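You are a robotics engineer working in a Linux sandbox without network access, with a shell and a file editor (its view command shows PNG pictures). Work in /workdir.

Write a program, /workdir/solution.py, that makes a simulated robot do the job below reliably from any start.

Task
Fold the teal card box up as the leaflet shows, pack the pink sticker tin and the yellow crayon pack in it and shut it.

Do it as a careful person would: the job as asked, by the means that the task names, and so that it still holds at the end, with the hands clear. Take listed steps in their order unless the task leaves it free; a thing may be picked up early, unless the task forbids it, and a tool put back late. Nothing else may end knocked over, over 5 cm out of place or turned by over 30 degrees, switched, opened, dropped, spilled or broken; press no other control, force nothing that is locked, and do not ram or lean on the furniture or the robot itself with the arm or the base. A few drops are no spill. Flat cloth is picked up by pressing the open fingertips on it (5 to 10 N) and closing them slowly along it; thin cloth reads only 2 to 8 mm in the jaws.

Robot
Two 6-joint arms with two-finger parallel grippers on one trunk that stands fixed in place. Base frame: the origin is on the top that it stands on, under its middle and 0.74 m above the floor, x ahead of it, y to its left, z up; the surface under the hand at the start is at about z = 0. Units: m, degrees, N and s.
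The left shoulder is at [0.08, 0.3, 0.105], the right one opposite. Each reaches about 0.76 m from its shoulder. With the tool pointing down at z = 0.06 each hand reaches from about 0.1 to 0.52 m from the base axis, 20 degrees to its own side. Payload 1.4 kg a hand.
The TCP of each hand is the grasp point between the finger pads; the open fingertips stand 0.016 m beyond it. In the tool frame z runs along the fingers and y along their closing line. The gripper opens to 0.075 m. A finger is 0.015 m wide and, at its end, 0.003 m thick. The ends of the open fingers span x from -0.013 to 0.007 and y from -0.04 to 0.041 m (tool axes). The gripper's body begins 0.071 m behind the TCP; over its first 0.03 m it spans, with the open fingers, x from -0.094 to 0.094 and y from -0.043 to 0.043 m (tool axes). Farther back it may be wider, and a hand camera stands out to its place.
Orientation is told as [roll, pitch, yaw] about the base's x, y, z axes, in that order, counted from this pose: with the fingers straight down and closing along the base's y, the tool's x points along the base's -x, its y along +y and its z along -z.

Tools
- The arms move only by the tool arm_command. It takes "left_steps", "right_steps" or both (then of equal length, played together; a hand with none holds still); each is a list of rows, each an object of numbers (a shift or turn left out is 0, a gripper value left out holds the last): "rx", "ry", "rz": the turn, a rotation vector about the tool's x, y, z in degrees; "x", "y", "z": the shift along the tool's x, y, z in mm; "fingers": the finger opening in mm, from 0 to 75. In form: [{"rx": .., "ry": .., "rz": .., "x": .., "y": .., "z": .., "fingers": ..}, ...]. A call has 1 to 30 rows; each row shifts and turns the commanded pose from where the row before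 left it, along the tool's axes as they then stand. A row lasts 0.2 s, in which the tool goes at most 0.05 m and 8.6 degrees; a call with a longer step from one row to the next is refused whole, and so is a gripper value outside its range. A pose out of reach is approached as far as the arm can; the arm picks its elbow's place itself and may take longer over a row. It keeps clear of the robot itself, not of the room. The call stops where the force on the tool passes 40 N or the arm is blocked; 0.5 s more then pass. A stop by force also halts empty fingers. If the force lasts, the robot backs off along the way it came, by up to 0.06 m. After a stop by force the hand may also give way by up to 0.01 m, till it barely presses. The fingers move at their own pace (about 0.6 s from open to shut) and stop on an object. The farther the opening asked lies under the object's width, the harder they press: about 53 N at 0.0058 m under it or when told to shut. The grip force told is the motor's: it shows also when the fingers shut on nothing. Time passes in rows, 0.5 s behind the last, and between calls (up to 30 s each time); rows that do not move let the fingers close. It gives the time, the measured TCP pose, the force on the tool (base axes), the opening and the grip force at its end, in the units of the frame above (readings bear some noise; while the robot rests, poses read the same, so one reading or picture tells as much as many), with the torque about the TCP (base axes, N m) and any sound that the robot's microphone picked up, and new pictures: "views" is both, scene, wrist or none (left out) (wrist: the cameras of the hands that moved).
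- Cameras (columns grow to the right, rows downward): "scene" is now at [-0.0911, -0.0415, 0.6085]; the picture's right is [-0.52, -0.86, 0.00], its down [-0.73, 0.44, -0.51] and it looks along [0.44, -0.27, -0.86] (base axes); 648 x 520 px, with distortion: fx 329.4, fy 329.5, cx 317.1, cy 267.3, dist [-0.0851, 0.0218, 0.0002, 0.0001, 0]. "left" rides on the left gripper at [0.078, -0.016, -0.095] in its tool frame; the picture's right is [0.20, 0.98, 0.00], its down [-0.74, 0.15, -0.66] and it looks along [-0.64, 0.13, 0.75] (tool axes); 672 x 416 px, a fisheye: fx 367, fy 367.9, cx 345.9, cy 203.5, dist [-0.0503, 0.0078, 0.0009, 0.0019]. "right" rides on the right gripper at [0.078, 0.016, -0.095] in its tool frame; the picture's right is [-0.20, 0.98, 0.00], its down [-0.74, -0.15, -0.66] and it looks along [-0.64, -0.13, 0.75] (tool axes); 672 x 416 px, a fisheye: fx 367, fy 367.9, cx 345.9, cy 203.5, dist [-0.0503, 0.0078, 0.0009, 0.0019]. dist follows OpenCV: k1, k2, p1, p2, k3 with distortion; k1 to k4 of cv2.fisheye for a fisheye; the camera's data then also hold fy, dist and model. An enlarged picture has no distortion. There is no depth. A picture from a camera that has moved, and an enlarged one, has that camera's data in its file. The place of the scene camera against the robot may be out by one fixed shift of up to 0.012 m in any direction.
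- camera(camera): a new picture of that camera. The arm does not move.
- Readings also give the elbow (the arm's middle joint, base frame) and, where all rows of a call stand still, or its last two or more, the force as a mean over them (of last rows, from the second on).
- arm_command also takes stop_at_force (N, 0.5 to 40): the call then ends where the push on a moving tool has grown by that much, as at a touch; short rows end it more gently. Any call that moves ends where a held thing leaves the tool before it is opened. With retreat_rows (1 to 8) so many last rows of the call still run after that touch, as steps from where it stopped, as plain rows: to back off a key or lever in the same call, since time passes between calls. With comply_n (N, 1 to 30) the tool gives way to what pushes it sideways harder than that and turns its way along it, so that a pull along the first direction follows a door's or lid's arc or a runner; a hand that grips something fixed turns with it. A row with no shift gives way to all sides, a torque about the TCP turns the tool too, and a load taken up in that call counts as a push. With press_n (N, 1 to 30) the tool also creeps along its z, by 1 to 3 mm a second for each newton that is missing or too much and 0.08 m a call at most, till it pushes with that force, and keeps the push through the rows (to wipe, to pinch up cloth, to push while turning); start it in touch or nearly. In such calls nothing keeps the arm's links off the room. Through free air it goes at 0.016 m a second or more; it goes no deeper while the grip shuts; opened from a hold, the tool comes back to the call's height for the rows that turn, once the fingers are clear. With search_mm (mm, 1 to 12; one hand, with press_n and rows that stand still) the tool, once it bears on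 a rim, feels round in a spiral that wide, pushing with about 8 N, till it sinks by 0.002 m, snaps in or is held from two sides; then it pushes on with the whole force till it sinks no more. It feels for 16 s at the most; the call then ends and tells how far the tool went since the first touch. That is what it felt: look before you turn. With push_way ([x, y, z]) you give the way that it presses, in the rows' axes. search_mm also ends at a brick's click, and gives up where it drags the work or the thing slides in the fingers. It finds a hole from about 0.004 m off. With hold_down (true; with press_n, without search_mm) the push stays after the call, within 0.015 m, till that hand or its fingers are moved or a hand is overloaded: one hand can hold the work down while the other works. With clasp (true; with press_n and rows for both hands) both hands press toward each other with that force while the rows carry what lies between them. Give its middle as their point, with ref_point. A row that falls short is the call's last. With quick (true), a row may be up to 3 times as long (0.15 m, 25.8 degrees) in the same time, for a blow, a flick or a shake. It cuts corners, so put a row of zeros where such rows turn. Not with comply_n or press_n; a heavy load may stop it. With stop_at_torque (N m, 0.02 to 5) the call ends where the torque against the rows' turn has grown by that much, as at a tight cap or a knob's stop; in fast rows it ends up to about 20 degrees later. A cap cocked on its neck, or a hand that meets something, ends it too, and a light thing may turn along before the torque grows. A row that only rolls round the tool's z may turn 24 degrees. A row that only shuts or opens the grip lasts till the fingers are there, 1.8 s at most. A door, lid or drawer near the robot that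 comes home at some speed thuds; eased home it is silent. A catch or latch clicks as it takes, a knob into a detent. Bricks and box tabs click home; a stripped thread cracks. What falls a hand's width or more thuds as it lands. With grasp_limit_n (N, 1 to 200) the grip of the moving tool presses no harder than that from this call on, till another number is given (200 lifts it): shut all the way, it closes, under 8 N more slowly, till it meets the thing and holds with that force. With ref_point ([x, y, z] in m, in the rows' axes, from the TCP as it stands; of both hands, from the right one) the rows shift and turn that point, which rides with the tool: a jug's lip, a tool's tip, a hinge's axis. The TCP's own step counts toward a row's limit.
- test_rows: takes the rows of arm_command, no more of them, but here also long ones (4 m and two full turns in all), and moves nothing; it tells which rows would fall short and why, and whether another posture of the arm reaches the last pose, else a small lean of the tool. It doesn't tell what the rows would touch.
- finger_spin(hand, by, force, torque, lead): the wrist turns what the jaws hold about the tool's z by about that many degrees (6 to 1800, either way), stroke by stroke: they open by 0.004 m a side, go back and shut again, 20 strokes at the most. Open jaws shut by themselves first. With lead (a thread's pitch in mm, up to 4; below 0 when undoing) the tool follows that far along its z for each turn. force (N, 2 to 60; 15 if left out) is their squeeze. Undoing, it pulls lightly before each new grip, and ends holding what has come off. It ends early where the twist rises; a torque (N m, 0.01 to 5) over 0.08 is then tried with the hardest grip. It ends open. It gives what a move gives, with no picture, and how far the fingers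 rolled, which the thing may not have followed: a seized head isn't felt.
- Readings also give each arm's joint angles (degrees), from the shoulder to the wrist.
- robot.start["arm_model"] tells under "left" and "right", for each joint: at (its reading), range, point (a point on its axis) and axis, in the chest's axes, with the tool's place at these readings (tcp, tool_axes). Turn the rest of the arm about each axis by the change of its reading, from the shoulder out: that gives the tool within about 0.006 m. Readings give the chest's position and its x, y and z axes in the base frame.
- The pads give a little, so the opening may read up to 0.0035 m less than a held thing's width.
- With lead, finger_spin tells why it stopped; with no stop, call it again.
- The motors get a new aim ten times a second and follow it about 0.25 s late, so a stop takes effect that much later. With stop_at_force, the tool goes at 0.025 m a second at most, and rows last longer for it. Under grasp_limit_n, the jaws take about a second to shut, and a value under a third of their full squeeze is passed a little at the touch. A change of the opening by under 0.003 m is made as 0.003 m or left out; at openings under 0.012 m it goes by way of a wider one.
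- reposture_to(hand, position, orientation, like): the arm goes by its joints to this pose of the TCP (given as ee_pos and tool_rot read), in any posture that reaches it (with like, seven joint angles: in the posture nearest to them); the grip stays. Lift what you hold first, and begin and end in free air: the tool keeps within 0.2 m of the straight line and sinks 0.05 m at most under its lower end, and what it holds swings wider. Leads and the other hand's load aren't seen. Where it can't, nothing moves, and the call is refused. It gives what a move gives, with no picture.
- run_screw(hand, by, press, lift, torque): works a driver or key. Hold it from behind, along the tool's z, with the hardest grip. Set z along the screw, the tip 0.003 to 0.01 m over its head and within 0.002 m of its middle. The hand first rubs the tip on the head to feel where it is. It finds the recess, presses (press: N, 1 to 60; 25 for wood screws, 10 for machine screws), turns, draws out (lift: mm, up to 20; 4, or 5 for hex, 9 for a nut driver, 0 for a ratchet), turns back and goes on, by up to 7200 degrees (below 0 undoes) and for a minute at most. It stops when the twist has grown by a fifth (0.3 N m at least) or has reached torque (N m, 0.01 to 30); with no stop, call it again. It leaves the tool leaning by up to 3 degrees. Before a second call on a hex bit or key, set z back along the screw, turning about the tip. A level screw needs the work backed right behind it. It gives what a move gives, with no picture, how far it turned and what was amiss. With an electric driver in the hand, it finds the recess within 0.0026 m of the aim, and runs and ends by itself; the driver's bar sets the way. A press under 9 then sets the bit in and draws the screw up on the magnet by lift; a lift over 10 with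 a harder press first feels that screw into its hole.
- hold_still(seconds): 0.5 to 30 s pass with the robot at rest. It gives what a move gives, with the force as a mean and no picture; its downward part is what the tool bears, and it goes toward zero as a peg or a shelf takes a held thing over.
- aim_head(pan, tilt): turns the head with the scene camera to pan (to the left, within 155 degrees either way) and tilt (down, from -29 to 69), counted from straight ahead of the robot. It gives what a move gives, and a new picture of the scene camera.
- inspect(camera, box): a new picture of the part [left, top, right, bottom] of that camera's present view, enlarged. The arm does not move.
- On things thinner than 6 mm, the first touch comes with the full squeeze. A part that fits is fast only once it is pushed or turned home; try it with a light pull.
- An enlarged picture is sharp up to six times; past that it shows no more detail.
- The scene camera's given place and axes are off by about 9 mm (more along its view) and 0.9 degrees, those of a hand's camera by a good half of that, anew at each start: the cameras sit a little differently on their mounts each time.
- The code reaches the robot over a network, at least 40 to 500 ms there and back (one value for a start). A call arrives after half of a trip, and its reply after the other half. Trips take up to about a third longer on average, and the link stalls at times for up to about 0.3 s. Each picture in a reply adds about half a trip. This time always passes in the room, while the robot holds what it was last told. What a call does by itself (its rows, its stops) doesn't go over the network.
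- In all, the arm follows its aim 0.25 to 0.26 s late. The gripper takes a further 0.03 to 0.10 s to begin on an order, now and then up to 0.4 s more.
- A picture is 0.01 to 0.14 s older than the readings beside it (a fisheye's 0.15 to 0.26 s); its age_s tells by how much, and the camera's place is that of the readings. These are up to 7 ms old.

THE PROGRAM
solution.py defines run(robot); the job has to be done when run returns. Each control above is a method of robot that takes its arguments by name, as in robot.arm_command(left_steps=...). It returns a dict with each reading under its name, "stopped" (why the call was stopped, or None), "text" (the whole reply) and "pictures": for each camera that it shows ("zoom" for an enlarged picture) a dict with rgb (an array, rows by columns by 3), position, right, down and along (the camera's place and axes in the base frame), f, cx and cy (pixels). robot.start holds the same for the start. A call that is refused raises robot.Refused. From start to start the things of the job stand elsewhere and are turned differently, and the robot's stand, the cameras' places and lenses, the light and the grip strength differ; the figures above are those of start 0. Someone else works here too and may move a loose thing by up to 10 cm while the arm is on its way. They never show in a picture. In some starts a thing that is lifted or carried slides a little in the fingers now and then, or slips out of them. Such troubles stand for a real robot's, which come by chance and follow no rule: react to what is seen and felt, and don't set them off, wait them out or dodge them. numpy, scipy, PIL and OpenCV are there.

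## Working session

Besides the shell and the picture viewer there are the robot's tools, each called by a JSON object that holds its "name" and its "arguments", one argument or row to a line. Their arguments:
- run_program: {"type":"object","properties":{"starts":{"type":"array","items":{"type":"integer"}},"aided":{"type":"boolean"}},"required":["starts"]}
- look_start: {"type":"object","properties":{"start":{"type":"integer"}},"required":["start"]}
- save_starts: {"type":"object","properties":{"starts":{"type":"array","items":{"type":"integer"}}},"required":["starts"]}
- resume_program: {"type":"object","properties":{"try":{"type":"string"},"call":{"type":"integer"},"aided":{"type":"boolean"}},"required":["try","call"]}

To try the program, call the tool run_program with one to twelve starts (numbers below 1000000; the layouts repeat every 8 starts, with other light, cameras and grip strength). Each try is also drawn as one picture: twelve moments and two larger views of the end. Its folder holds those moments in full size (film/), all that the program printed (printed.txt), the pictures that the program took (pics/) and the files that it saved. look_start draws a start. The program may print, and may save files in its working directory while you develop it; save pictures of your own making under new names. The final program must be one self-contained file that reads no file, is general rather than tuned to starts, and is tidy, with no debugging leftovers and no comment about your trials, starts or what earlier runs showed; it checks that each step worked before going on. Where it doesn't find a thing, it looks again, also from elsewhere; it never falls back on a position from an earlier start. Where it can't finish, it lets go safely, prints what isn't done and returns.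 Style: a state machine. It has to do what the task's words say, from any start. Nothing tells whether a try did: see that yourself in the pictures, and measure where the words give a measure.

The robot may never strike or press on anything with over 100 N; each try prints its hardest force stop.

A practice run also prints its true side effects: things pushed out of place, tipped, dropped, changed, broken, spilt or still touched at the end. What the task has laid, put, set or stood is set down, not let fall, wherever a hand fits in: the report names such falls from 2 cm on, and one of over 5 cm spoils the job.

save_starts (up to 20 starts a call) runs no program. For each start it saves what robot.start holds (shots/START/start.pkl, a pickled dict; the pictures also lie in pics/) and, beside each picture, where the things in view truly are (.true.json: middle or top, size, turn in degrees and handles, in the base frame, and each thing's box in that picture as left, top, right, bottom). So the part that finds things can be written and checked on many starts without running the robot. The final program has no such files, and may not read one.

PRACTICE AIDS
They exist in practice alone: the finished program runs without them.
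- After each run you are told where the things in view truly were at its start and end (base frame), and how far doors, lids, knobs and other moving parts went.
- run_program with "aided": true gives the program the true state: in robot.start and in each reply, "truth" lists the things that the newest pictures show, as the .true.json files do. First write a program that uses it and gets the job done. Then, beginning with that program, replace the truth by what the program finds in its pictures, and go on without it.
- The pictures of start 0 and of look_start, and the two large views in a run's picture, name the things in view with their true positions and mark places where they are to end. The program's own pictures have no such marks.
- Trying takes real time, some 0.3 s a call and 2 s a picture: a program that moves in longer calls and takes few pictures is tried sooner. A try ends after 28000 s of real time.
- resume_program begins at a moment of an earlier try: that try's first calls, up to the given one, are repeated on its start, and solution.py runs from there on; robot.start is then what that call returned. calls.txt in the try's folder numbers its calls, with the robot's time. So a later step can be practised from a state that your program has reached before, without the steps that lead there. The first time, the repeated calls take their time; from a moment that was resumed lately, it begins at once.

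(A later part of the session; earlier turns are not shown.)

```bash
cd /workdir; sed -n 1,330p src/e_strokes.py
```

```text
# ---------------------------------------------------------------- the strokes

def sprung(angle):
    """Where a crease comes to rest after it was bent this far."""
    return 0.58 * (angle - 15.5)


class LiftEdge(Stroke):
    """Pinch a flat panel between its edge and a fingertip behind its crease, and roll it up a little."""
    DIP, PUSH = -3.0, 22

    def __init__(self, box, name, places):
        self.name, self.behind = name, 4.0 if name == "inner wall" else 66 - EDGE[name]
        self.crease = box.changed(HOME).crease(name)
        super().__init__(box, [(abs(x - np.mean(places)) * 0.04 + abs(tilt) * 0.4 + (45 - roll) * 0.4,
                                [self.pose(x, tilt, flip, lean) for lean in (self.DIP, roll)], (x, tilt, flip, roll))
                               for x in places for tilt in (0, -10, 10) for flip in FLIPS for roll in (45, 33)], WIDE, family(name))

    def pose(self, x, tilt, flip, lean):
        return fingertip(self.crease @ shift(x, -self.behind, CARD / 2) @ spin("x", lean) @ spin("y", tilt), flip, WIDE / 2)

    def level(self, arm, axis):
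        """Lean the pressed hand until its load has just passed to the finger on the card, the other still by the table."""
        def lean(angle):
            pivot = shift(*carry(arm.aim(), [0, 0, TIP]))
            arm.play([pivot @ twist(np.r_[axis * angle, 0, 0, 0]) @ inverse(pivot) @ arm.aim()] * 3, press_n=self.PUSH)

        def on_card():
            return arm.torque() @ axis < -0.25

        for step, wanted in (-1.5, False), (1.0, True):
            for _ in range(9):
                if on_card() == wanted:
                    break
                lean(step)

    def do(self, job, arm, settings, holds):
        x, tilt, flip, roll = settings
        landing, pivot = job.box.place @ self.pose(x, tilt, flip, self.DIP), job.box.place @ self.crease
        arm.travel(shift(z=35) @ landing, job.room(), WIDE)
        job.register(arm)
        arm.move([shift(z=20) @ landing, shift(z=5) @ landing])
        arm.stay(7, press_n=self.PUSH)
        self.level(arm, pivot[:3, 0])
        arm.stay(4, 0, press_n=self.PUSH, grasp_limit_n=14)
        show(arm, "pinch", job.box.place @ self.crease)
        pivot[:3, 3] = carry(arm.aim(), [0, -flip * arm.gap() / 2, TIP])
        angles = np.arange(4, roll - self.DIP + 1, 4)
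        arm.play([pivot @ shift(0, -min((angle / 12) ** 2, 11), np.interp(angle, [0, 14, 36], [0, 2, 0])) @ spin("x", angle)
                  @ inverse(pivot) @ arm.aim() for angle in angles], list(arm.gap() - np.where(angles > 25, 8.5, 5)))
        show(arm, "roll", job.box.place @ self.crease)
        arm.stay(2, WIDE, grasp_limit_n=200)
        arm.rise(35)


class FoldOver(Stroke):
    """Hook a pad under a panel's raised edge and lay the panel over, farther than it is to stay, since it springs back.

    shape: for the panel and those that rise with it, the creases' angles at a few stations of the stroke.
    """

    def __init__(self, box, name, places, shape, force, spots, touched=()):
        self.name, self.home, self.depth, self.force = name, box.changed(HOME), EDGE[name], force
        self.root = self.home.changed(folds=dict.fromkeys(shape, 0)).frames()[name]
        stations = np.array([[box.folds[panel], *angles] for panel, angles in shape.items()])
        self.angles = np.linspace(stations[:, 0].sum(), stations[:, -1].sum(), 21)
        folds = [{panel: np.interp(angle, stations.sum(0), row) for panel, row in zip(shape, stations)} for angle in self.angles]
        self.frames = [inverse(self.root) @ self.home.changed(folds=fold).frames()[name] for fold in folds]
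        self.under = min(13.0, carry(self.frames[0], [0, self.depth, 0])[2])
        ways = [(abs(x - np.mean(places)) * 0.03 + abs(tilt) * 0.2 + (30 + lean) * 0.45,
                 [self.pose(x, lean, tilt, flip, i) for i in range(0, 21, 5)], (x, lean, tilt, flip))
                for x in places for lean in (-30, -22, -15) for tilt in (-25, -12, 0, 12, 25) for flip in FLIPS]
        super().__init__(box, ways, 36.0, (*shape, *touched), [Press(spots)], folds[15])

    def pad(self, x, lean, i, bite=0.0):
        """Where the outer fingertip is aimed at the stroke's i-th step.

        The edge sticks to the pad, so the hand has to take it over the top of its arc: it aims a little high, and in by bite.
        """
        angle = self.angles[i]
        aim = bite * np.array([0, -np.interp(angle, [90, 130], [1, 0]), np.interp(angle + -lean, [40, 70, 100, 120], [0, 0.4, 0.4, 0])])
        if angle < 90 + lean:
            return carry(self.frames[i], [x, self.depth, -CARD / 2]) + carry(spin("x", lean), aim - self.under * UP)
        return carry(self.frames[i], [x, self.depth - 13, -CARD / 2]) + carry(spin("x", lean), aim)

    def pose(self, x, lean, tilt, flip, i, bite=0.0):
        lean = np.interp(self.angles[i], [85, 155], [lean, min(lean / 2, -8)])
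        return fingertip(self.root @ shift(*self.pad(x, lean, i, bite)) @ spin("x", lean) @ spin("y", tilt), flip, -18.0)

    def do(self, job, arm, settings, holds):
        place, root = job.box.place, job.box.place @ self.root
        start, down = place @ self.pose(*settings, 0, -4), -(root @ spin("x", settings[1]))[:3, 2]
        arm.travel(shift(z=20) @ shift(*-15 * down) @ start, job.room(), self.gap)
        self.holds[0].take(job, arm.other(), holds[0])
        job.register(arm)
        arm.move([shift(*-back * down) @ start for back in (20, 7)])
        arm.stay(6, press_n=3, push=down)
        show(arm, "landed", root)
        sunk = np.clip((arm.pose() - start)[:3, 3] @ down, -9, 9) - np.clip(-arm.force() @ down / 2.2 - 1, 0, 2.5)
        P("   error", round((arm.pose() - start)[:3, 3] @ down, 1), round(sunk, 1))
        place = shift(*sunk * down) @ place
        arm.move([place @ self.pose(*settings, 0, bite) for bite in (-4, 0, 4, 8, 8)])
        show(arm, "hooked", root)
        arm.move([place @ self.pose(*settings, i, 8) for i in range(1, 21)])
        show(arm, "over", root)
        if self.force:
            arm.stay(10, press_n=self.force)
            show(arm, "press", root)
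        arm.move([place @ self.pose(*settings, i) for i in range(20, 0, -1) if self.angles[i] > 50])
        arm.rise(35)


class RollInnerWall(Stroke):
    """Lead the inner wall over the ears with one finger while the other backs the front wall, and squeeze it home.

    The front wall is kept short of upright: past that it would lever the ears in under the inner wall.
    """
    name = "inner wall"
    # The three creases' angles, the inner fingertip's distance from the last of them, and the hand's lean.
    FREE = ((58, 2, 14, 32, 20), (76, 3, 15, 41, 20), (91, 8, 18, 46, 20), (92, 18, 25, 46, 20), (93, 30, 33, 46, 20),
            (93, 40, 44, 47, 20), (92, 45, 53, 48, 18))
    BACKED = ((90, 50, 62, 49, 14), (90, 54, 70, 49, 9), (90, 58, 80, 48, 4), (90, 64, 88, 46, 0))

    def __init__(self, box):
        self.home = box.changed(HOME)
        ways = [(abs(x) * 0.05 + abs(tilt) * 0.2, [self.path(x, tilt, flip)[i][0] for i in (0, 2, 5, 8, 11)], (x, tilt, flip))
                for x in (-45, -20, 0, 20, 45) for tilt in (-24, -12, 0, 12, 24) for flip in FLIPS]
        super().__init__(box, ways, 50.0, (*FRONT, "left front ear", "right front ear"), [Clamp(box), Seat()],
                         dict(zip(FRONT, (90, 40, 40))))

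    def path(self, x, tilt, flip):
        """The hand's poses and openings."""
        stations = [(carry(self.home.frames()["inner wall"], [0, 34, -42]), 20, 40)]
        for station in self.FREE + self.BACKED:
            *angles, reach, lean = station
            if station in self.FREE:
                angles[1:] = np.maximum(angles[1:], [self.home.folds[name] for name in FRONT[1:]])
            tip = carry(self.home.changed(folds=dict(zip(FRONT, angles))).frames()["inner wall"], [0, reach, -CARD / 2])
            tip[1] -= np.interp(sum(angles), [120, 190], [3, 0])
            wall, closing = self.home.changed(folds={"front wall": angles[0]}).frames()["front wall"], spin("x", lean)[:3, 1]
            gap = (carry(inverse(wall), tip)[2] + CARD / 2) / (closing @ wall[:3, 2]) if station in self.BACKED else WIDE
            stations.append((tip, lean, gap))
        return [(fingertip(shift(x, *tip[1:]) @ spin("x", lean) @ spin("y", tilt), flip, -gap / 2), gap) for tip, lean, gap in stations]

    def do(self, job, arm, settings, holds):
        path = [(job.box.place @ pose, gap) for pose, gap in self.path(*settings)]
        arm.travel(shift(z=35) @ path[0][0], job.room(), path[0][1])
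        self.holds[0].take(job, arm.other(), holds[0])
        job.register(arm)
        arm.move([shift(z=30) @ path[0][0], path[0][0]])
        poses, gaps = [], []
        for (a, gap_a), (b, gap_b) in zip(path, path[1:]):
            steps = between(a, b, 6, 4)
            poses += steps
            gaps += list(np.linspace(gap_a, gap_b, len(steps) + 1)[1:])
        arm.play(poses, gaps)
        show(arm, "down")
        arm.play([shift(*job.box.place[:3, 1] * (5 - path[-1][1] / 2)) @ arm.aim()] * 6, 0, grasp_limit_n=40)
        show(arm, "squeezed")
        clamp, seat, other = *self.holds, arm.other()
        clamp.leave(other)
        job.box, clicks = job.box.changed(folds=dict.fromkeys(FRONT, 90)), job.rig.clicks
        seat.take(job, other, holds[1])
        for _ in range(3):
            seat.push(other, 20)
            if arm.gap() > 12:
                raise Hitch("the inner wall has not gone down")
            arm.stay(2, 0, grasp_limit_n=8)
            for _ in range(2):
                if job.rig.clicks == clicks:
                    seat.push(other, 30)
            if job.rig.clicks > clicks:
                break
            seat.push(other, 6)
            arm.stay(3, 0, grasp_limit_n=200)
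        arm.stay(2, 30, grasp_limit_n=200)
        if job.rig.clicks < clicks + 2:
            seat.push(other, 30)
        arm.back_off(60)


class TurnEar(Stroke):
    """Sweep an ear round with one finger while the other passes outside its side wall, and pinch the two together.

    An ear that has not come in yet is first turned between the pads, since a push would only tip its wall over.
    """
    RADIUS, ROUND, TURN = 37.0, 150.0, 100.0

    def __init__(self, box, name, pinch, spots):
        self.name, self.pinch, self.home, turned = name, pinch, box.changed(HOME), box.folds[name] > 40
        self.crease = box.changed(HOME, {PANELS[name][0]: 87}).crease(name)
        self.up, self.first = np.sign(self.crease[2, 0]), (box.folds[name] if turned else sprung(self.TURN)) - 28
        sweeps = {way: [self.station(*way, self.first)[0] @ shift(z=-30)] + [self.station(*way, angle)[0] for angle in np.linspace(self.first, self.ROUND, 4)]
                  for way in itertools.product((-24, -12, 0, 12, 24), FLIPS)}
        turns = {None: []} if turned else {way: [self.held(*way, angle) for angle in (box.folds[name], 30, 65, self.TURN)]
                                           for way in itertools.product((-12, 0, 12, 24), FLIPS)}
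        ways = [(abs(sweep[0]) * 0.15 + (abs(turn[0] - 6) * 0.12 if turn else 0), turns[turn] + sweeps[sweep], (turn, sweep))
                for turn in turns for sweep in sweeps]
        super().__init__(box, ways, 30.0, (name, PANELS[name][0]), [Press(spots, 14)], {name: 90})

    def held(self, tilt, flip, angle):
        """The hand's pose with the ear between its pads. One that is bent back stands askew between the open fingers."""
        wall = PANELS[self.name][0]
        side = np.interp(angle - self.home.folds[self.name], [0, 40], [self.home.folds[wall], 86])
        frame = self.home.changed(folds={self.name: angle, wall: side}).frames()[self.name]
        return fingertip(frame @ shift(6 * self.up, 42, 0) @ spin("x", max(-angle, 0)) @ spin("y", 90 * self.up) @ spin("z", 90) @ spin("y", tilt), flip)

    def station(self, tilt, flip, angle, gap=None):
        """The hand's pose and opening with the ear at that angle."""
        along, inward = carry(spin("x", angle), [0, self.RADIUS, 0])[1:]
        inner = inward - np.interp(angle, [0, 90, 150], [9.5, 4, -1.5])
        inner, outer = (inner, min(inner, np.interp(angle, [120, 150], [-20, -8]))) if gap is None else (gap - CARD / 2, -CARD / 2)
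        middle = shift(7 * self.up, along + 8 * math.sin(math.radians(angle)), (inner + outer) / 2)
        return fingertip(self.crease @ middle @ spin("y", 90 * self.up) @ spin("z", 90) @ spin("y", tilt), flip), inner - outer

    def do(self, job, arm, settings, holds):
        turn, sweep = settings
        stations = [self.station(*sweep, angle) for angle in np.arange(self.ROUND, self.first - 8, -8)[::-1]]
        stations += [self.station(*sweep, angle, gap) for angle, gap in ((156, 22), (162, self.pinch), (162, self.pinch))]
        poses, gaps = [job.box.place @ pose for pose, _ in stations], [gap for _, gap in stations]
        if turn:
            self.turn_in(job, arm, turn, holds[0])
        arm.travel(poses[0] @ shift(z=-40), job.room(), gaps[0])
        if not turn:
            self.holds[0].take(job, arm.other(), holds[0])
        arm.move([poses[0]])
        arm.play(poses, gaps, grasp_limit_n=30)
        arm.stay(2)
        show(arm, "round")
        arm.play(poses[-3:-16:-1], gaps[-3:-16:-1], grasp_limit_n=200)
        show(arm, "back")
        arm.back_off(40)

    def turn_in(self, job, arm, way, hold):
        def held(*angles):
            return [job.box.place @ self.held(*way, angle) for angle in angles]

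        start, first = held(self.home.folds[self.name])[0], max(self.home.folds[self.name], 0)
        arm.travel(start @ shift(z=-40), job.room(), 40)
        self.holds[0].take(job, arm.other(), hold)
        job.register(arm)
        arm.move([start @ shift(z=-35), start, start, *held(first)])
        arm.stay(3, 0, grasp_limit_n=200)
        if arm.gap() > 8:
            raise Hitch("the ear is not between the pads")
        arm.play(held(*np.arange(first, self.TURN, 7), self.TURN, self.TURN))
        show(arm, "turned")
        arm.play(held(*np.linspace(self.TURN, sprung(self.TURN), 8)))
        arm.stay(2, 24)
        show(arm, "loosed")
        arm.back_off(40)
        job.box = job.box.changed(folds={self.name: sprung(self.TURN)})


def lid_stages(box, far, bend):
    """The box as its lid turns that far in all; bend: the lid's own crease at the time when the back wall stands."""
    wall, lid = (box.folds[name] for name in HINGES)
    totals = np.linspace(wall + lid, far, 21)
    walls = np.interp(totals, [wall + lid, 90 + max(bend, lid + 3)], [wall, 90])
    return [box.changed(HOME, dict(zip(HINGES, (wall, total - wall)))) for total, wall in zip(totals, walls)]


def only(box, names):
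    return box.blocks(set(PANELS) - set(names))


class LiftLid(Stroke):
    """Lead the lid up by a wing, which pivots between the pads, until a hand has room behind it."""
    FAR, THEN = 72.0, ((62, 12), (52, 22), (42, 33), (32, 43), (22, 53), (22, 42), (22, 32), (21, 24))

    def __init__(self, box):
        self.stages = lid_stages(box, self.FAR, 6) + [box.changed(HOME, dict(zip(HINGES, bent))) for bent in self.THEN]
        ways = [(abs(way[1] - 85) * 0.03 + (40 - way[2]) * 0.08 + way[3] * 0.2, [self.pose(*way, i) for i in range(0, 26, 5)], way)
                for way in itertools.product((1, -1), (70, 85, 105), (0, 10, 20, 30, 40), (0, 8, 16), FLIPS)]
        spots = [(u, v, cost) for u in (-55, 0, 55) for v, cost in ((-35, 2), (0, 0), (30, 0))]
        super().__init__(box, ways, 10.0, family("back wall"), [Press(spots)], self.stages[20].folds,
                         [only(stage, (*HINGES, "lid flap")) for stage in self.stages[::5]])

    def pose(self, side, along, lean, out, flip, i):
        """The hand comes to lean toward the front as the lid rises, and may lean out from the lid."""
        pivot = carry(self.stages[i].frames()["lid"], [side * 88.5, along, 36])
        part = min(i, 20) / 20
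        return fingertip(shift(*pivot) @ spin("x", lean * part - 7 * max(i - 25, 0)) @ spin("y", side * out * part) @ shift(z=-10) @ spin("z", 90), flip)

    def do(self, job, arm, settings, holds):
        path = [job.box.place @ self.pose(*settings, i) for i in range(len(self.stages))]
        arm.travel(path[0] @ shift(z=-45), job.room(), 36)
        self.holds[0].take(job, arm.other(), holds[0])
        job.register(arm)
        arm.move([path[0] @ shift(z=-40), path[0]])
        arm.stay(6, 0, grasp_limit_n=12)
        show(arm, "gripped")
        if arm.gap() > 8:
            raise Hitch("the wing is not between the pads")
        arm.move(path[1:21])
        show(arm, "up")
        arm.move(path[21:26])
        show(arm, "bent")
        arm.move(path[26:])
        show(arm, "back")
        arm.stay(2, 30, grasp_limit_n=200)
        arm.back_off(45)


class PushLid(Stroke):
    """Push the lid from behind until the back wall stands, while the other hand holds the box.

    The more the lid's own crease is bent already, the nearer to it the hand pushes.
    """

    def __init__(self, box):
        self.stages = lid_stages(box, 90 + max(38, box.folds["lid"] + 6), 35)
        along = np.interp(box.folds["lid"], [27, 50], [110, 30])
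        ways = [(abs(way[0]) * 0.02 + abs(way[1] - along) * 0.05 + abs(way[3]) * 0.06 + abs(way[2] - 60) * 0.02, self.key_poses_of(*way), way)
                for way in itertools.product((-45, 0, 45), along + np.array([-14, 0, 14]), (45, 60, 75, 88), (-45, -25, -12, 0, 12, 25, 45), FLIPS)]
        super().__init__(box, ways, 0.0, family("back wall"), [Brace()], self.stages[-1].folds,
                         [only(stage, family("back wall")) for stage in self.stages[::5]])

    def key_poses_of(self, *way):
        return [self.pose(*way, i, 3) for i in range(0, 21, 5)]

    def pose(self, x, along, lean, tilt, flip, i, off=0.0):
        stage = self.stages[i]
        lean = np.interp(stage.folds["back wall"] + stage.folds["lid"], [70, 136], [lean, 46])
        tip = carry(stage.frames()["lid"], [x, along, -CARD / 2 - 3 - off])
        return fingertip(shift(*tip) @ spin("x", -lean) @ spin("y", tilt), flip)

    def push(self, job, arm, settings, holds):
```

```bash
cd /workdir; sed -n 330,580p src/e_strokes.py
```

```text
    def push(self, job, arm, settings, holds):
        arm.travel(job.box.place @ self.pose(*settings, 0, 22), job.room(), 0)
        self.holds[0].take(job, arm.other(), holds[0])
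        job.box = job.box.changed(shift(*(arm.other().pose() - holds[0])[:2, 3]) @ job.box.place)
        arm.move([job.box.place @ self.pose(*settings, i) for i in range(21)])
        show(arm, "pushed")

    def do(self, job, arm, settings, holds):
        self.push(job, arm, settings, holds)
        arm.move([job.box.place @ self.pose(*settings, i, off) for i, off in zip(range(18, -1, -3), (0, 0, 2, 5, 10, 16, 22))])


class TuckFlap(PushLid):
    """Push the lid over until its wings have entered; the other hand then takes it over by the flap and pokes that in
    behind the front wall, while the first backs the box."""
    BACK = (0, 86, 44)
    DEPTH, STATIONS = 30.0, ((57, 78), (59, 94), (62, 107), (65, 115), (66, 116), (71, 116), (75, 114))

    def __init__(self, box, deeper):
        self.over, self.deeper = max(54.0, box.folds["lid"] + 6), deeper
        super().__init__(box)
        first = self.on_flap(self.over, box.folds["lid flap"], 14)
        self.holds += [Poke([first, self.on_flap(*self.STATIONS[-1])])]

    def on_flap(self, lid, flap, off=0.0):
        return carry(self.stages[-1].changed(folds={"lid": lid, "lid flap": flap}).frames()["lid flap"], [0, self.DEPTH, -CARD - off])

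    def key_poses_of(self, *way):
        return super().key_poses_of(*way) + [self.on_lid(way, self.over), self.backing(way)]

    def on_lid(self, way, angle, off=0.0):
        pose = self.pose(*way, 20)
        return shift(*np.diff([carry(self.stages[-1].changed(folds={"lid": lid}).frames()["lid"], [0, way[1], -CARD - up])
                               for lid, up in ((self.stages[-1].folds["lid"], 0), (angle, off))], axis=0)[0]) @ pose

    def backing(self, way, behind=0.0, above=0.0):
        return fingertip(shift(*self.BACK) @ shift(0, behind, above) @ spin("x", -55) @ spin("y", np.clip(way[3], -25, 25)), way[4])

    def do(self, job, arm, settings, holds):
        other = arm.other()
        self.push(job, arm, settings, holds)
        place, poke = job.box.place, holds[1].copy()

        def poking(point):
            poke[:3, 3] = carry(place, point) - TIP * poke[:3, 2]
            return poke.copy()

        self.holds[0].leave(other)
        job.box = self.stages[-1].changed(place, {"lid": self.over})
        other.move([shift(*place[:3, 1] * -45) @ other.aim()])
        arm.move([place @ self.on_lid(settings, self.over)], step=8)
        show(arm, "over")
        other.travel(poking(self.on_flap(self.over, self.box.folds["lid flap"], 22)), job.room(), 0)
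        other.move([poking(self.on_flap(self.over + 2, self.box.folds["lid flap"] + 8))], step=8)
        show(other, "taken")
        arm.move([place @ pose for pose in (self.on_lid(settings, self.over, 18), self.backing(settings, 16, 40), self.backing(settings, 16),
                                            self.backing(settings, -3))], step=15)
        show(arm, "backing")
        bias, backing = np.zeros(3), arm.pose()
        for lid, flap in self.STATIONS:
            goal = poking(self.on_flap(max(lid, self.over + 2), flap) + [0, self.deeper - 3, 0])
            other.move([shift(*bias) @ goal], step=6)
            given = place[:3, 1] * ((arm.pose() - backing)[:3, 3] @ place[:3, 1])
            bias += goal[:3, 3] + given - other.pose()[:3, 3]
            show(other, "poke %d %d given %.1f" % (lid, flap, np.linalg.norm(given)))
        other.move([shift(*given) @ poking(self.on_flap(*self.STATIONS[-1]) + [0, -14, 0])], step=5)
        show(other, "eased")
        other.move([poking(self.on_flap(*self.STATIONS[-1]) + [0, -40, 8])], step=8)
        show(other, "left")
        arm.move([place @ self.backing(settings, 20, 5), place @ self.pose(*settings, 0, 22)])


class PressLid(Stroke):
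    """Press the lid down near its front edge until it is level, and leave toward the front, where it can't spring against the hand."""

    def __init__(self, box, deeper):
        spot = carry(box.changed(HOME).frames()["lid"], [0, 132, -CARD / 2])
        level = np.array([0, -49, 60 - deeper])
        self.path = [shift(*way - level) for way in (spot + 25 * UP, spot, level, level + 22 * UP, (0, -105, 100))]
        super().__init__(box, [(cost, self.path @ pose, pose)
                               for cost, pose in holds_at([(x, level[1], abs(x) * 0.05) for x in (-30, 0, 30)], level[2])],
                         0.0, tuple(PANELS))

    def do(self, job, arm, pose, holds):
        path = list(job.box.place @ self.path @ pose)
        arm.travel(path[0], job.room(), 0)
        arm.move(path[1:3], step=6)
        show(arm, "down")
        arm.move(path[3:], step=12)


def grips_across():
    """Ways to take a flat thing across its width, in its own frame."""
    return [(abs(tilt) * 0.15, fingertip(shift(z=0.16 * abs(tilt)) @ spin("y", tilt), flip))
            for tilt in (0, -12, 12, -24, 24, -36, 36) for flip in FLIPS]


def hover(job, arm, name, pose, gap):
    """Go to a pose over a thing, given in its frame, and make sure that it is still there; gives its place."""
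    known = job.items[name]
    arm.travel(known @ pose, job.room(), gap)
    seen = find_item(job.eyes.wrist(arm), name)
    P("   item", seen and (unplanar(seen[0]), seen[1]), unplanar(known), TRUTH[name]["centre"], TRUTH[name]["yaw"])
    if seen is None or seen[1] > 6 * CLEARLY:
        raise Hitch(f"the {name} is not under the hand")
    lying = job.items[name] = max((seen[0], seen[0] @ spin("z", 180)), key=lambda place: place[:2, 0] @ known[:2, 0])
    if np.linalg.norm((lying - known)[:2, 3]) > (25 if seen[1] < CLEARLY else 16) or abs(unplanar(inverse(known) @ lying)[2]) > 15:
        raise Hitch(f"the {name} has been moved")
    return lying


def drag(arm, start, way, force):
    """Press the shut fingertips on something that lies flat, and slide it; the hand trails its command."""
    arm.move([shift(z=4) @ start])
    arm.stay(6, press_n=force)
    arm.move([shift(*(way + 11 * unit(way))) @ arm.aim()], step=8, press_n=force)
    arm.move([shift(*(25 * UP - 11 * unit(way))) @ arm.aim()], step=8)


class Slide(Stroke):
    """Slide a thing over the table."""

    def __init__(self, box, name, lying, way):
        self.name, self.way = name, way
        stations = np.array([shift(*way * part + 14 * UP) @ lying for part in (0, 0.25, 0.5, 1)])
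        super().__init__(box, [(cost, stations @ pose, pose) for cost, pose in holds_at([(0, 0, 0), (0, 12, 3), (0, -12, 3)], ITEMS[name][2])],
                         0.0, ())

    def key_poses(self, place):
        return self.poses

    def do(self, job, arm, pose, holds):
        lying = hover(job, arm, self.name, shift(z=55) @ pose, WIDE)
        arm.move([shift(z=height) @ lying @ pose for height in (55, 50, 45, 40)], 0)
        drag(arm, lying @ pose, self.way, 4)
        job.items[self.name] = shift(*self.way) @ lying


class Pack(Stroke):
    """Take a thing across its width and set it down on the box's floor."""
    GRIP = 25

    def __init__(self, box, name, lying, goals):
        self.name, self.lying = name, lying
        super().__init__(box, [(cost + extra, [shift(z=height) @ end @ grip for height in (75, 3)], (grip, end))
                               for cost, grip in grips_across() for extra, goal in goals for end in (goal, goal @ spin("z", 180))],
                         64.0, SIDES)

    def key_poses(self, place):
        taken = np.array([[shift(z=height) @ self.lying @ grip for height in (65, 20)] for grip, _ in self.settings])
        return np.concatenate([taken, place @ self.poses], 1)

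    def do(self, job, arm, settings, holds):
        grip, end = settings
        lying = self.take(job, arm, grip)
        try:
            self.bring(job, arm, shift(z=85) @ job.box.place @ end @ grip)
            job.register(arm, needed=False)
        except Hitch:
            if self.is_held(arm):
                self.bring(job, arm, shift(z=75) @ lying @ grip)
                self.set_down(job, arm, lying, grip)
            raise
        self.set_down(job, arm, job.box.place @ end, grip)

    def take(self, job, arm, grip):
        lying = hover(job, arm, self.name, shift(z=65) @ grip, WIDE)
        arm.move([shift(z=height) @ lying @ grip for height in (35, 35, 8)])
        arm.stay(5, press_n=3)
        show(arm, "down", lying)
        if (arm.pose() - lying @ grip)[2, 3] > 9:
            raise Hitch(f"the fingers are not beside the {self.name}")
        arm.play([shift(z=4) @ arm.aim()] * 7, 0, grasp_limit_n=self.GRIP)
        show(arm, "gripped", lying)
        self.check_grip(arm)
        arm.loaded = True
        del job.items[self.name]
        arm.rise(70)
        return lying

    def bring(self, job, arm, pose):
        """Carry the thing to the pose, with as wide a margin for it as there is."""
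        self.check_grip(arm)
        for margin in (25, 15, 5):
            with contextlib.suppress(NoWay):
                arm.travel(pose, Room([(frame, half + margin) for frame, half in job.room().blocks], job.rig.offsets))
                return self.check_grip(arm)
        raise NoWay(f"no clear way for the {self.name}")

    def set_down(self, job, arm, place, grip):
        arm.move([shift(z=height) @ place @ grip for height in (75, 75, 14)])
        arm.stay(7, press_n=3)
        show(arm, "set")
        arm.play([shift(z=2) @ arm.aim()] * 2, ITEMS[self.name][1] + 11, grasp_limit_n=200)
        job.items[self.name], arm.loaded = place, False
        arm.rise(80)

    def is_held(self, arm):
        return abs(arm.gap() - ITEMS[self.name][1]) < 8

    def check_grip(self, arm):
        if not self.is_held(arm):
            raise Hitch(f"the {self.name} is not in the hand")


def glide(start, goal, count):
    """Places of the box on the way from start to goal, both included."""
    x, y, _ = unplanar(start)
    change = np.r_[goal[:2, 3] - start[:2, 3], unplanar(inverse(start) @ goal)[2]]
    return [planar(*(np.r_[x, y, unplanar(start)[2]] + part * change)) for part in np.linspace(0, 1, count)]


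class Drag(Stroke):
    """Slide the flat card with fingertips pressed on its base."""

    def __init__(self, box, goal):
        self.goal = goal
        moves = inverse(box.place) @ np.array(glide(box.place, goal, 3))
        super().__init__(box, [(cost, moves @ pose, pose) for cost, pose in holds_at([(0, 0, 0), (0, 55, 0), (55, 0, 1), (55, 55, 1), (0, -50, 1)])],
                         0.0, ())

    def do(self, job, arm, pose, holds):
        start = job.box.place @ pose
        arm.travel(shift(z=30) @ start, job.room(), 0)
        drag(arm, start, (self.goal - job.box.place)[:3, 3], 6)


class Carry(Stroke):
    """Slide and turn the box, held by a wall that stands."""

    def __init__(self, box, goal, walls):
        self.goal = goal
        moves = inverse(box.place) @ np.array(glide(box.place, goal, 5))
        super().__init__(box, [(cost, [shift(z=35) @ grip, *(moves @ grip), shift(z=35) @ moves[-1] @ grip], grip)
                               for cost, grip in grips_on(box, walls)], 36.0, tuple(PANELS))

    def do(self, job, arm, grip, holds):
        start = job.box.place @ grip
        arm.travel(start @ shift(z=-45), job.room(), self.gap)
        job.register(arm)
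        arm.move([start @ shift(z=-40), start])
        arm.stay(3, 0, grasp_limit_n=20)
        show(arm, "gripped")
        if arm.gap() > 8:
            raise Hitch("the wall is not between the pads")
        arm.move([shift(z=1.5) @ place @ grip for place in glide(job.box.place, self.goal, 7)], step=12, turn=4)
        arm.move([shift(*(arm.aim() - arm.pose())[:2, 3]) @ arm.aim()])
        arm.stay(2, self.gap, grasp_limit_n=200)
        arm.back_off(45)
```

```bash
cd /workdir; sed -n 1,270p src/f_job.py
```

```text
# ---------------------------------------------------------------- the job

SURE, LIKELY = 0.85, 0.7
MOST_TRIES, MOST_HITCHES = 8, 40
BOX_ROOM = 18.0
POSTS = np.array([[0, 0, 42], *([x, y, 48] for x, y, _ in FOOT.values())])


class Bench:
    """The two arms at work on the box, with what is known of it and of the things around it."""

    def __init__(self, rig):
        self.rig, self.eyes = rig, Eyes(rig)
        self.box, self.leaflet, self.table, self.items, self.packed = None, None, None, {}, {}
        self.working, self.hoped, self.wary, self.loose = None, None, [], CREASES
        self.moves, self.tries = 0, collections.Counter()

    @property
    def around(self):
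        blocks = [(self.leaflet @ SHEET @ shift(0, 40, 150), np.array([213.0, 43, 152])),
                  (self.leaflet @ shift(0, 50, 125), np.array([213.0, 50, 125])),
                  (self.table @ shift(TABLE[0] + 100), np.array([100.0, 2000, 2000])),
                  (self.table @ shift(0, TABLE[1] + 100), np.array([2000.0, 100, 2000]))]
        return Room(blocks + [(place @ shift(z=ITEMS[name][2] / 2), ITEMS[name] / 2) for name, place in self.items.items()],
                    self.rig.offsets)

    def room(self):
        return self.around.including(self.box.blocks())

    def survey(self):
        """Find the blank, the leaflet and the table, which stands in a corner of the room, before an arm moves."""
        views = [self.eyes.scene(pan) for pan in (None, 70, -40, 0)]
        for view in views:
            fit = find_blank(view)
            if fit.share > 0.75 and fit.count > 120:
                error = inverse(view.pose) @ fit.pose
                break
        else:
            raise Hitch("the blank is not in view")
        for view in views:
            view.pose = view.pose @ error
        self.box, self.leaflet = fit.box, next((place for view in views if (place := find_leaflet(view, fit.box)) is not None), None)
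        if self.leaflet is None:
            raise Hitch("the leaflet is not in view")
        self.table = find_table(views, self.box, self.leaflet)
        for name, view in itertools.product(ITEMS, views):
            if (seen := find_item(view, name)) and seen[1] < 2 * CLEARLY:
                self.items[name] = seen[0]

    def parking(self, arm, sights, coming=()):
        """A folded posture near the arm's present one that leaves the head its view of the sights, and the other arm its room."""
        options, eye, room = parkings(arm.hand), self.eyes.whole.pose[:3, 3], self.room()
        aside = np.linalg.norm(cross(balls(arm.hand, options, WIDE)[:, :, None] - eye, unit(sights - eye)), axis=-1)
        hidden = (aside < BALL_RADII[:, None] + 8).any(1).mean(1)
        covers = room.covers(arm.hand, options, WIDE)
        clear = [room.including(self.wary).clearance(arm.hand, options, WIDE), 4 * arms_apart(covers, arm.other().cover(room)),
                 *(arms_apart(covers, cover) for cover in coming)]
        return options[(150 * hidden + 0.1 * np.abs(options - arm.joints())[:, :3].max(1) + 0.3 * np.maximum(20 - PARKINGS[:, 0], 0)
                        - 2 * np.minimum(np.min(clear, 0), 35)).argmin()]

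    def make_way(self, arm, poses):
        """Turn the other arm away if it is near where this one is going."""
        other, room = arm.other(), self.room()
        covers = room.covers(arm.hand, joints_for(arm.hand, poses), WIDE)
        if arms_apart(covers, other.cover(room)).min() < 20:
            other.travel(self.parking(other, 1000 * UP[None], covers), room)

    def park(self, *arms, sights=None):
        """Take the arms out of the head's view of the box, above all of its raised parts."""
        if sights is None:
            wanted = np.isin(RIM_PANEL, [NAMES.index(name) for name in raised(self.box)])
            points = on_panels(panel_frames(self.box), RIM_PANEL, np.c_[RIM_POINT, 0 * RIM_PANEL])
            sights = np.vstack([points[::12], points[wanted][::4]])
        self.eyes.forget()
        for arm in arms or sorted(self.rig.arms.values(), key=lambda arm: arm is self.working):
            arm.travel(self.parking(arm, sights), self.room(), wary=self.wary)

    def lookouts(self, arm, spots, count, room_needed):
        """Joint angles, unlike each other, from which the hand's camera looks at one of these spots."""
        poses = np.array([shift(*spot) @ spin("z", turn) @ spin("x", lean) @ spin("y", tilt) @ shift(-100, 0, 125) @ DOWN
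                          for spot in spots for turn in range(0, 360, 20) for lean in (-18, 0, 18) for tilt in (-10, 12, 30)])
        joints, room = joints_for(arm.hand, poses), self.room().including([], arm.other().cover(self.around))
        joints = joints[room.joint_room(arm.hand, joints) > 5]
        clear = room.clearance(arm.hand, joints, WIDE) if len(joints) else np.zeros(0)
        joints, chosen = joints[clear > room_needed], []
        while len(chosen) < min(count, len(joints)):
            away = [np.linalg.norm((joints - taken) * [1, 1, 1, 1, 1, 0.4], axis=-1) for taken in chosen]
            chosen.append(joints[np.min(away, 0).argmax() if away else np.linalg.norm(joints - np.median(joints, 0), axis=-1).argmin()])
        return chosen

    def calibrate(self):
        """Show the flat blank to all three cameras, and so find their mounts' errors and those of the arms' readings."""
        self.park()
        self.eyes.scene(0)
        rough, view = self.box.place, self.eyes.close_up(self.corners())
        fit, shots = max((Fit(view, seed, 30, (1.0, 12)) for seed in places_near(view, self.box)), key=Fit.merit), []
        if fit.share < 0.75:
            raise Hitch("the blank is not where it was seen")
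        self.box, head_pose, put_right = fit.box, fit.pose, HOME
        for hand, arm in self.rig.arms.items():
            views = []
            for joints in self.lookouts(arm, carry(self.box.place, [(0, v, 0) for v in (-60, 50, 160)]), 5, 40):
                arm.travel(joints, self.room(), WIDE)
                views.append(self.eyes.wrist(arm))
                fit = max((Fit(views[-1], self.box.changed(shift(dx, dy) @ put_right @ self.box.place), camera=(2.5, 20), reaches=FAR)
                           for dx in (-25, 0, 25) for dy in (-25, 0, 25)), key=Fit.merit)
                if fit.share < 0.85: P("shot", hand, joints, fit.count, round(fit.share, 2))
                if fit.count > 60 and fit.share > 0.75:
                    shots.append((hand, arm.joints() - arm.offsets, self.box.place @ inverse(fit.box.place) @ fit.pose))
                    put_right = self.eyes.solve(shots)
            if sum(shot[0] == hand for shot in shots) < 3:
                raise Hitch(f"the {hand} hand's camera does not see the blank")
            self.eyes.set_mount(hand, views)
            self.park(arm)
        put_right = self.eyes.solve(shots)
        self.eyes.head_error = self.eyes.head_error @ inverse(view.pose) @ put_right @ head_pose
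        self.box = self.box.changed(put_right @ self.box.place)
        self.leaflet, self.table = (self.box.place @ inverse(rough) @ place for place in (self.leaflet, self.table))
        leaflet = find_leaflet(self.eyes.scene(), self.box)
        self.eyes.leaflet = self.leaflet = self.leaflet if leaflet is None else leaflet
        if Rim(self.eyes.close_up(self.corners()), self.box).share(within=4)[1] < LIKELY:
            raise Hitch("the blank has been moved meanwhile")

    def views_of(self, spot, count):
        """Pictures by the hands' cameras, the nearer hand's first, of a spot that the head can't see well."""
        for arm in sorted(self.rig.arms.values(), key=lambda arm: np.linalg.norm(spot - FOOT[arm.hand])):
            for joints in self.lookouts(arm, [spot], count, 20):
                arm.travel(joints, self.room(), WIDE)
                yield self.eyes.wrist(arm)
            self.park(arm)

    def locate(self, name):
        """Find where a thing lies now: with the head, then from close by wherever it was glimpsed or last seen, then all over."""
        def spots():
            yield from (place[:3, 3] for place in glimpses[:1] + known)
            yield from carry(self.table, [(u, v, 0) for u in (-190, 30) for v in range(-500, 501, 250)])

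        def shown_by(view):
            seen = find_item(view, name)
            P("   locate", name, seen and (unplanar(seen[0]), round(seen[1], 1)), TRUTH[name]["centre"], TRUTH[name]["yaw"])
            if seen:
                glimpses.insert(0, seen[0])
            return seen and seen[1] < CLEARLY

        glimpses, known = [], [self.items[name]] if name in self.items else []
        found = shown_by(self.eyes.scene())
        for spot in () if found else spots():
            if np.hypot(*spot[:2]) < 700 and (found := any(map(shown_by, self.views_of(spot, 2)))):
                break
        self.park()
        if not found:
            raise Hitch(f"the {name} is not in view")
        self.items[name] = glimpses[0]
        return glimpses[0]

    def locate_items(self):
        for name in ITEMS:
            if name not in self.packed:
                self.locate(name)

    def corners(self, box=None):
        return np.vstack(list((box or self.box).corners().values()))

    def register(self, arm, needed=True):
        """Check the box by the hand's camera, which shows more than the head's."""
        seen = self.eyes.register(arm, self.box, self.loose, needed)
        if any(abs(seen.folds[name] - self.box.folds[name]) > 12 for name in CREASES):
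            self.box, self.hoped = seen, None
            raise Hitch("a panel stands otherwise than it seemed")

    def sighting(self, guesses, moved):
        """The best fit to the head's view that one of these guesses leads to."""
        self.box = guesses[0]
        with contextlib.suppress(NoWay):
            self.park()
        view = self.eyes.close_up(np.vstack([self.corners(guess) for guess in guesses]))
        place = max((Fit(view, guess, 15) for guess in guesses), key=Fit.merit).box.place
        LOOKS.append((self.rig.calls, guesses, moved, self.loose, place))
        return max((follow(view, guess.changed(place), moved, self.loose, 15) for guess in guesses[:1 + bool(moved)]), key=Fit.merit)

    def look(self):
        """Find the box's place and folds anew, whether the last stroke has worked or not; search if it is not as guessed."""
        def wider_views():
            yield self.eyes.scene()
            if fit.share < LIKELY:
                yield from self.views_of(guesses[0].place[:3, 3], 2)

        guesses = [self.box] if self.hoped is None else [self.hoped, self.box]
        moved = [name for name in CREASES if guesses[0].folds[name] != self.box.folds[name]]
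        shapes = [{name: guess.folds[name] for name in moved} for guess in guesses] + LID_SWING * (self.loose != CREASES)
        try:
            fit = self.sighting(guesses, moved)
            for view in wider_views() if fit.share < SURE else ():
                P("   unsure", fit.count, round(fit.share, 2))
                fit = max(fit, self.sighting([seek_box(view, guesses[0] if fit.share < LIKELY else fit.box, shapes)], moved), key=Fit.merit)
                if fit.share >= SURE:
                    break
        finally:
            self.box = guesses[-1]
        compare(fit.box, "look %d %.2f" % (fit.count, fit.share))
        if fit.share < LIKELY:
            raise Hitch("the box is not made out")
        self.box, self.hoped, self.wary = fit.box, None, []

    def perform(self, stroke, hoped):
        """Do a stroke where the box lies, then look at the result; hoped: the box as it should be then."""
        score, hand, way, holds = stroke.best(self.box.place, self.around, WORKABLE)
        settings = stroke.settings[way or 0]
        P("--", type(stroke).__name__, getattr(stroke, "name", ""), round(score, 1), hand, settings if "array" not in repr(settings) else "", *[carry(inverse(self.box.place) @ hold, [0, 0, TIP])[:2] for hold in holds or ()], "call", self.rig.calls)
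        if hand is None:
            raise Hitch("no hand can reach")
        arm = self.rig.arms[hand]
        self.make_way(arm, stroke.key_poses(self.box.place)[way])
        self.working, self.hoped = arm, hoped
        swing = LID_SWING if hoped.folds["lid"] != self.box.folds["lid"] else [{}]
        self.wary = [block for folds in swing for block in self.box.changed(hoped.place, folds).blocks()]
        stroke.do(self, arm, settings, holds)
        if holds:
            stroke.holds[-1].leave(arm.other())
        self.look()

    def let_go(self):
        """Set down what is carried, ease the hands off, open them and draw them back, the helping one last."""
        arms = sorted((arm for arm in self.rig.arms.values() if arm.engaged or arm.loaded), key=lambda arm: arm is not self.working)
        for arm in arms:
            for _ in range(4):
                if arm.loaded and arm.gap() > 30 and arm.pose()[2, 3] > 20:
                    with contextlib.suppress(Hitch):
                        arm.stay(20, press_n=3)
            with contextlib.suppress(Hitch):
                arm.move([arm.pose()])
            with contextlib.suppress(Hitch):
                arm.stay(3, None if arm.gap() < 1 else min(arm.gap() + 25, WIDE), grasp_limit_n=200)
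            arm.loaded = False
        for arm in arms:
            with contextlib.suppress(Hitch):
                arm.back_off(np.clip(125 - arm.pose()[2, 3], 45, 80))
        for arm in arms * 2:
            if arm.pose()[2, 3] < 110:
                with contextlib.suppress(Hitch):
                    arm.rise(125 - arm.pose()[2, 3])

    def room_for_box(self, places):
        """At each of these places, the card's least distances from each thing around it, the robot's posts and the table's edges."""
        def distances(points):
            posts = np.linalg.norm(points[:, None, :2] - POSTS[:, :2], axis=-1) - POSTS[:, 2] + 100 * (points[:, 2:] < 10)
            return np.r_[around.distances(points).min(0), posts.min(0), self.on_table(points).min() + 40]

        card = np.vstack([np.linspace(a, b, int(np.linalg.norm(b - a) / 30) + 2)[1:]
                          for corners in self.box.changed(HOME).corners().values() for a, b in zip(corners, np.roll(corners, 1, 0))])
        card, around = card[np.unique(np.round(card / 15), axis=0, return_index=True)[1]], self.around
        return np.array([distances(carry(place, card)) for place in places])

    def is_free(self, places):
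        """Whether the box has its room on the way through these places, or at least what it has at the way's ends."""
        room = self.room_for_box(places)
        return (room >= np.minimum(BOX_ROOM, room[[0, -1]].min(0) - 1)).all()

    def on_table(self, points):
        """How far within the table's edges the points lie."""
        return (TABLE - np.abs(carry(inverse(self.table), points)[..., :2])).min(-1)

    def better_place(self, strokes):
        """A stroke that moves the box to where the hands can do these strokes better, or None."""
        def score(place, least):
            result = np.inf
            for stroke in strokes:
                result = min(result, stroke.best(place, self.around, least)[0])
```

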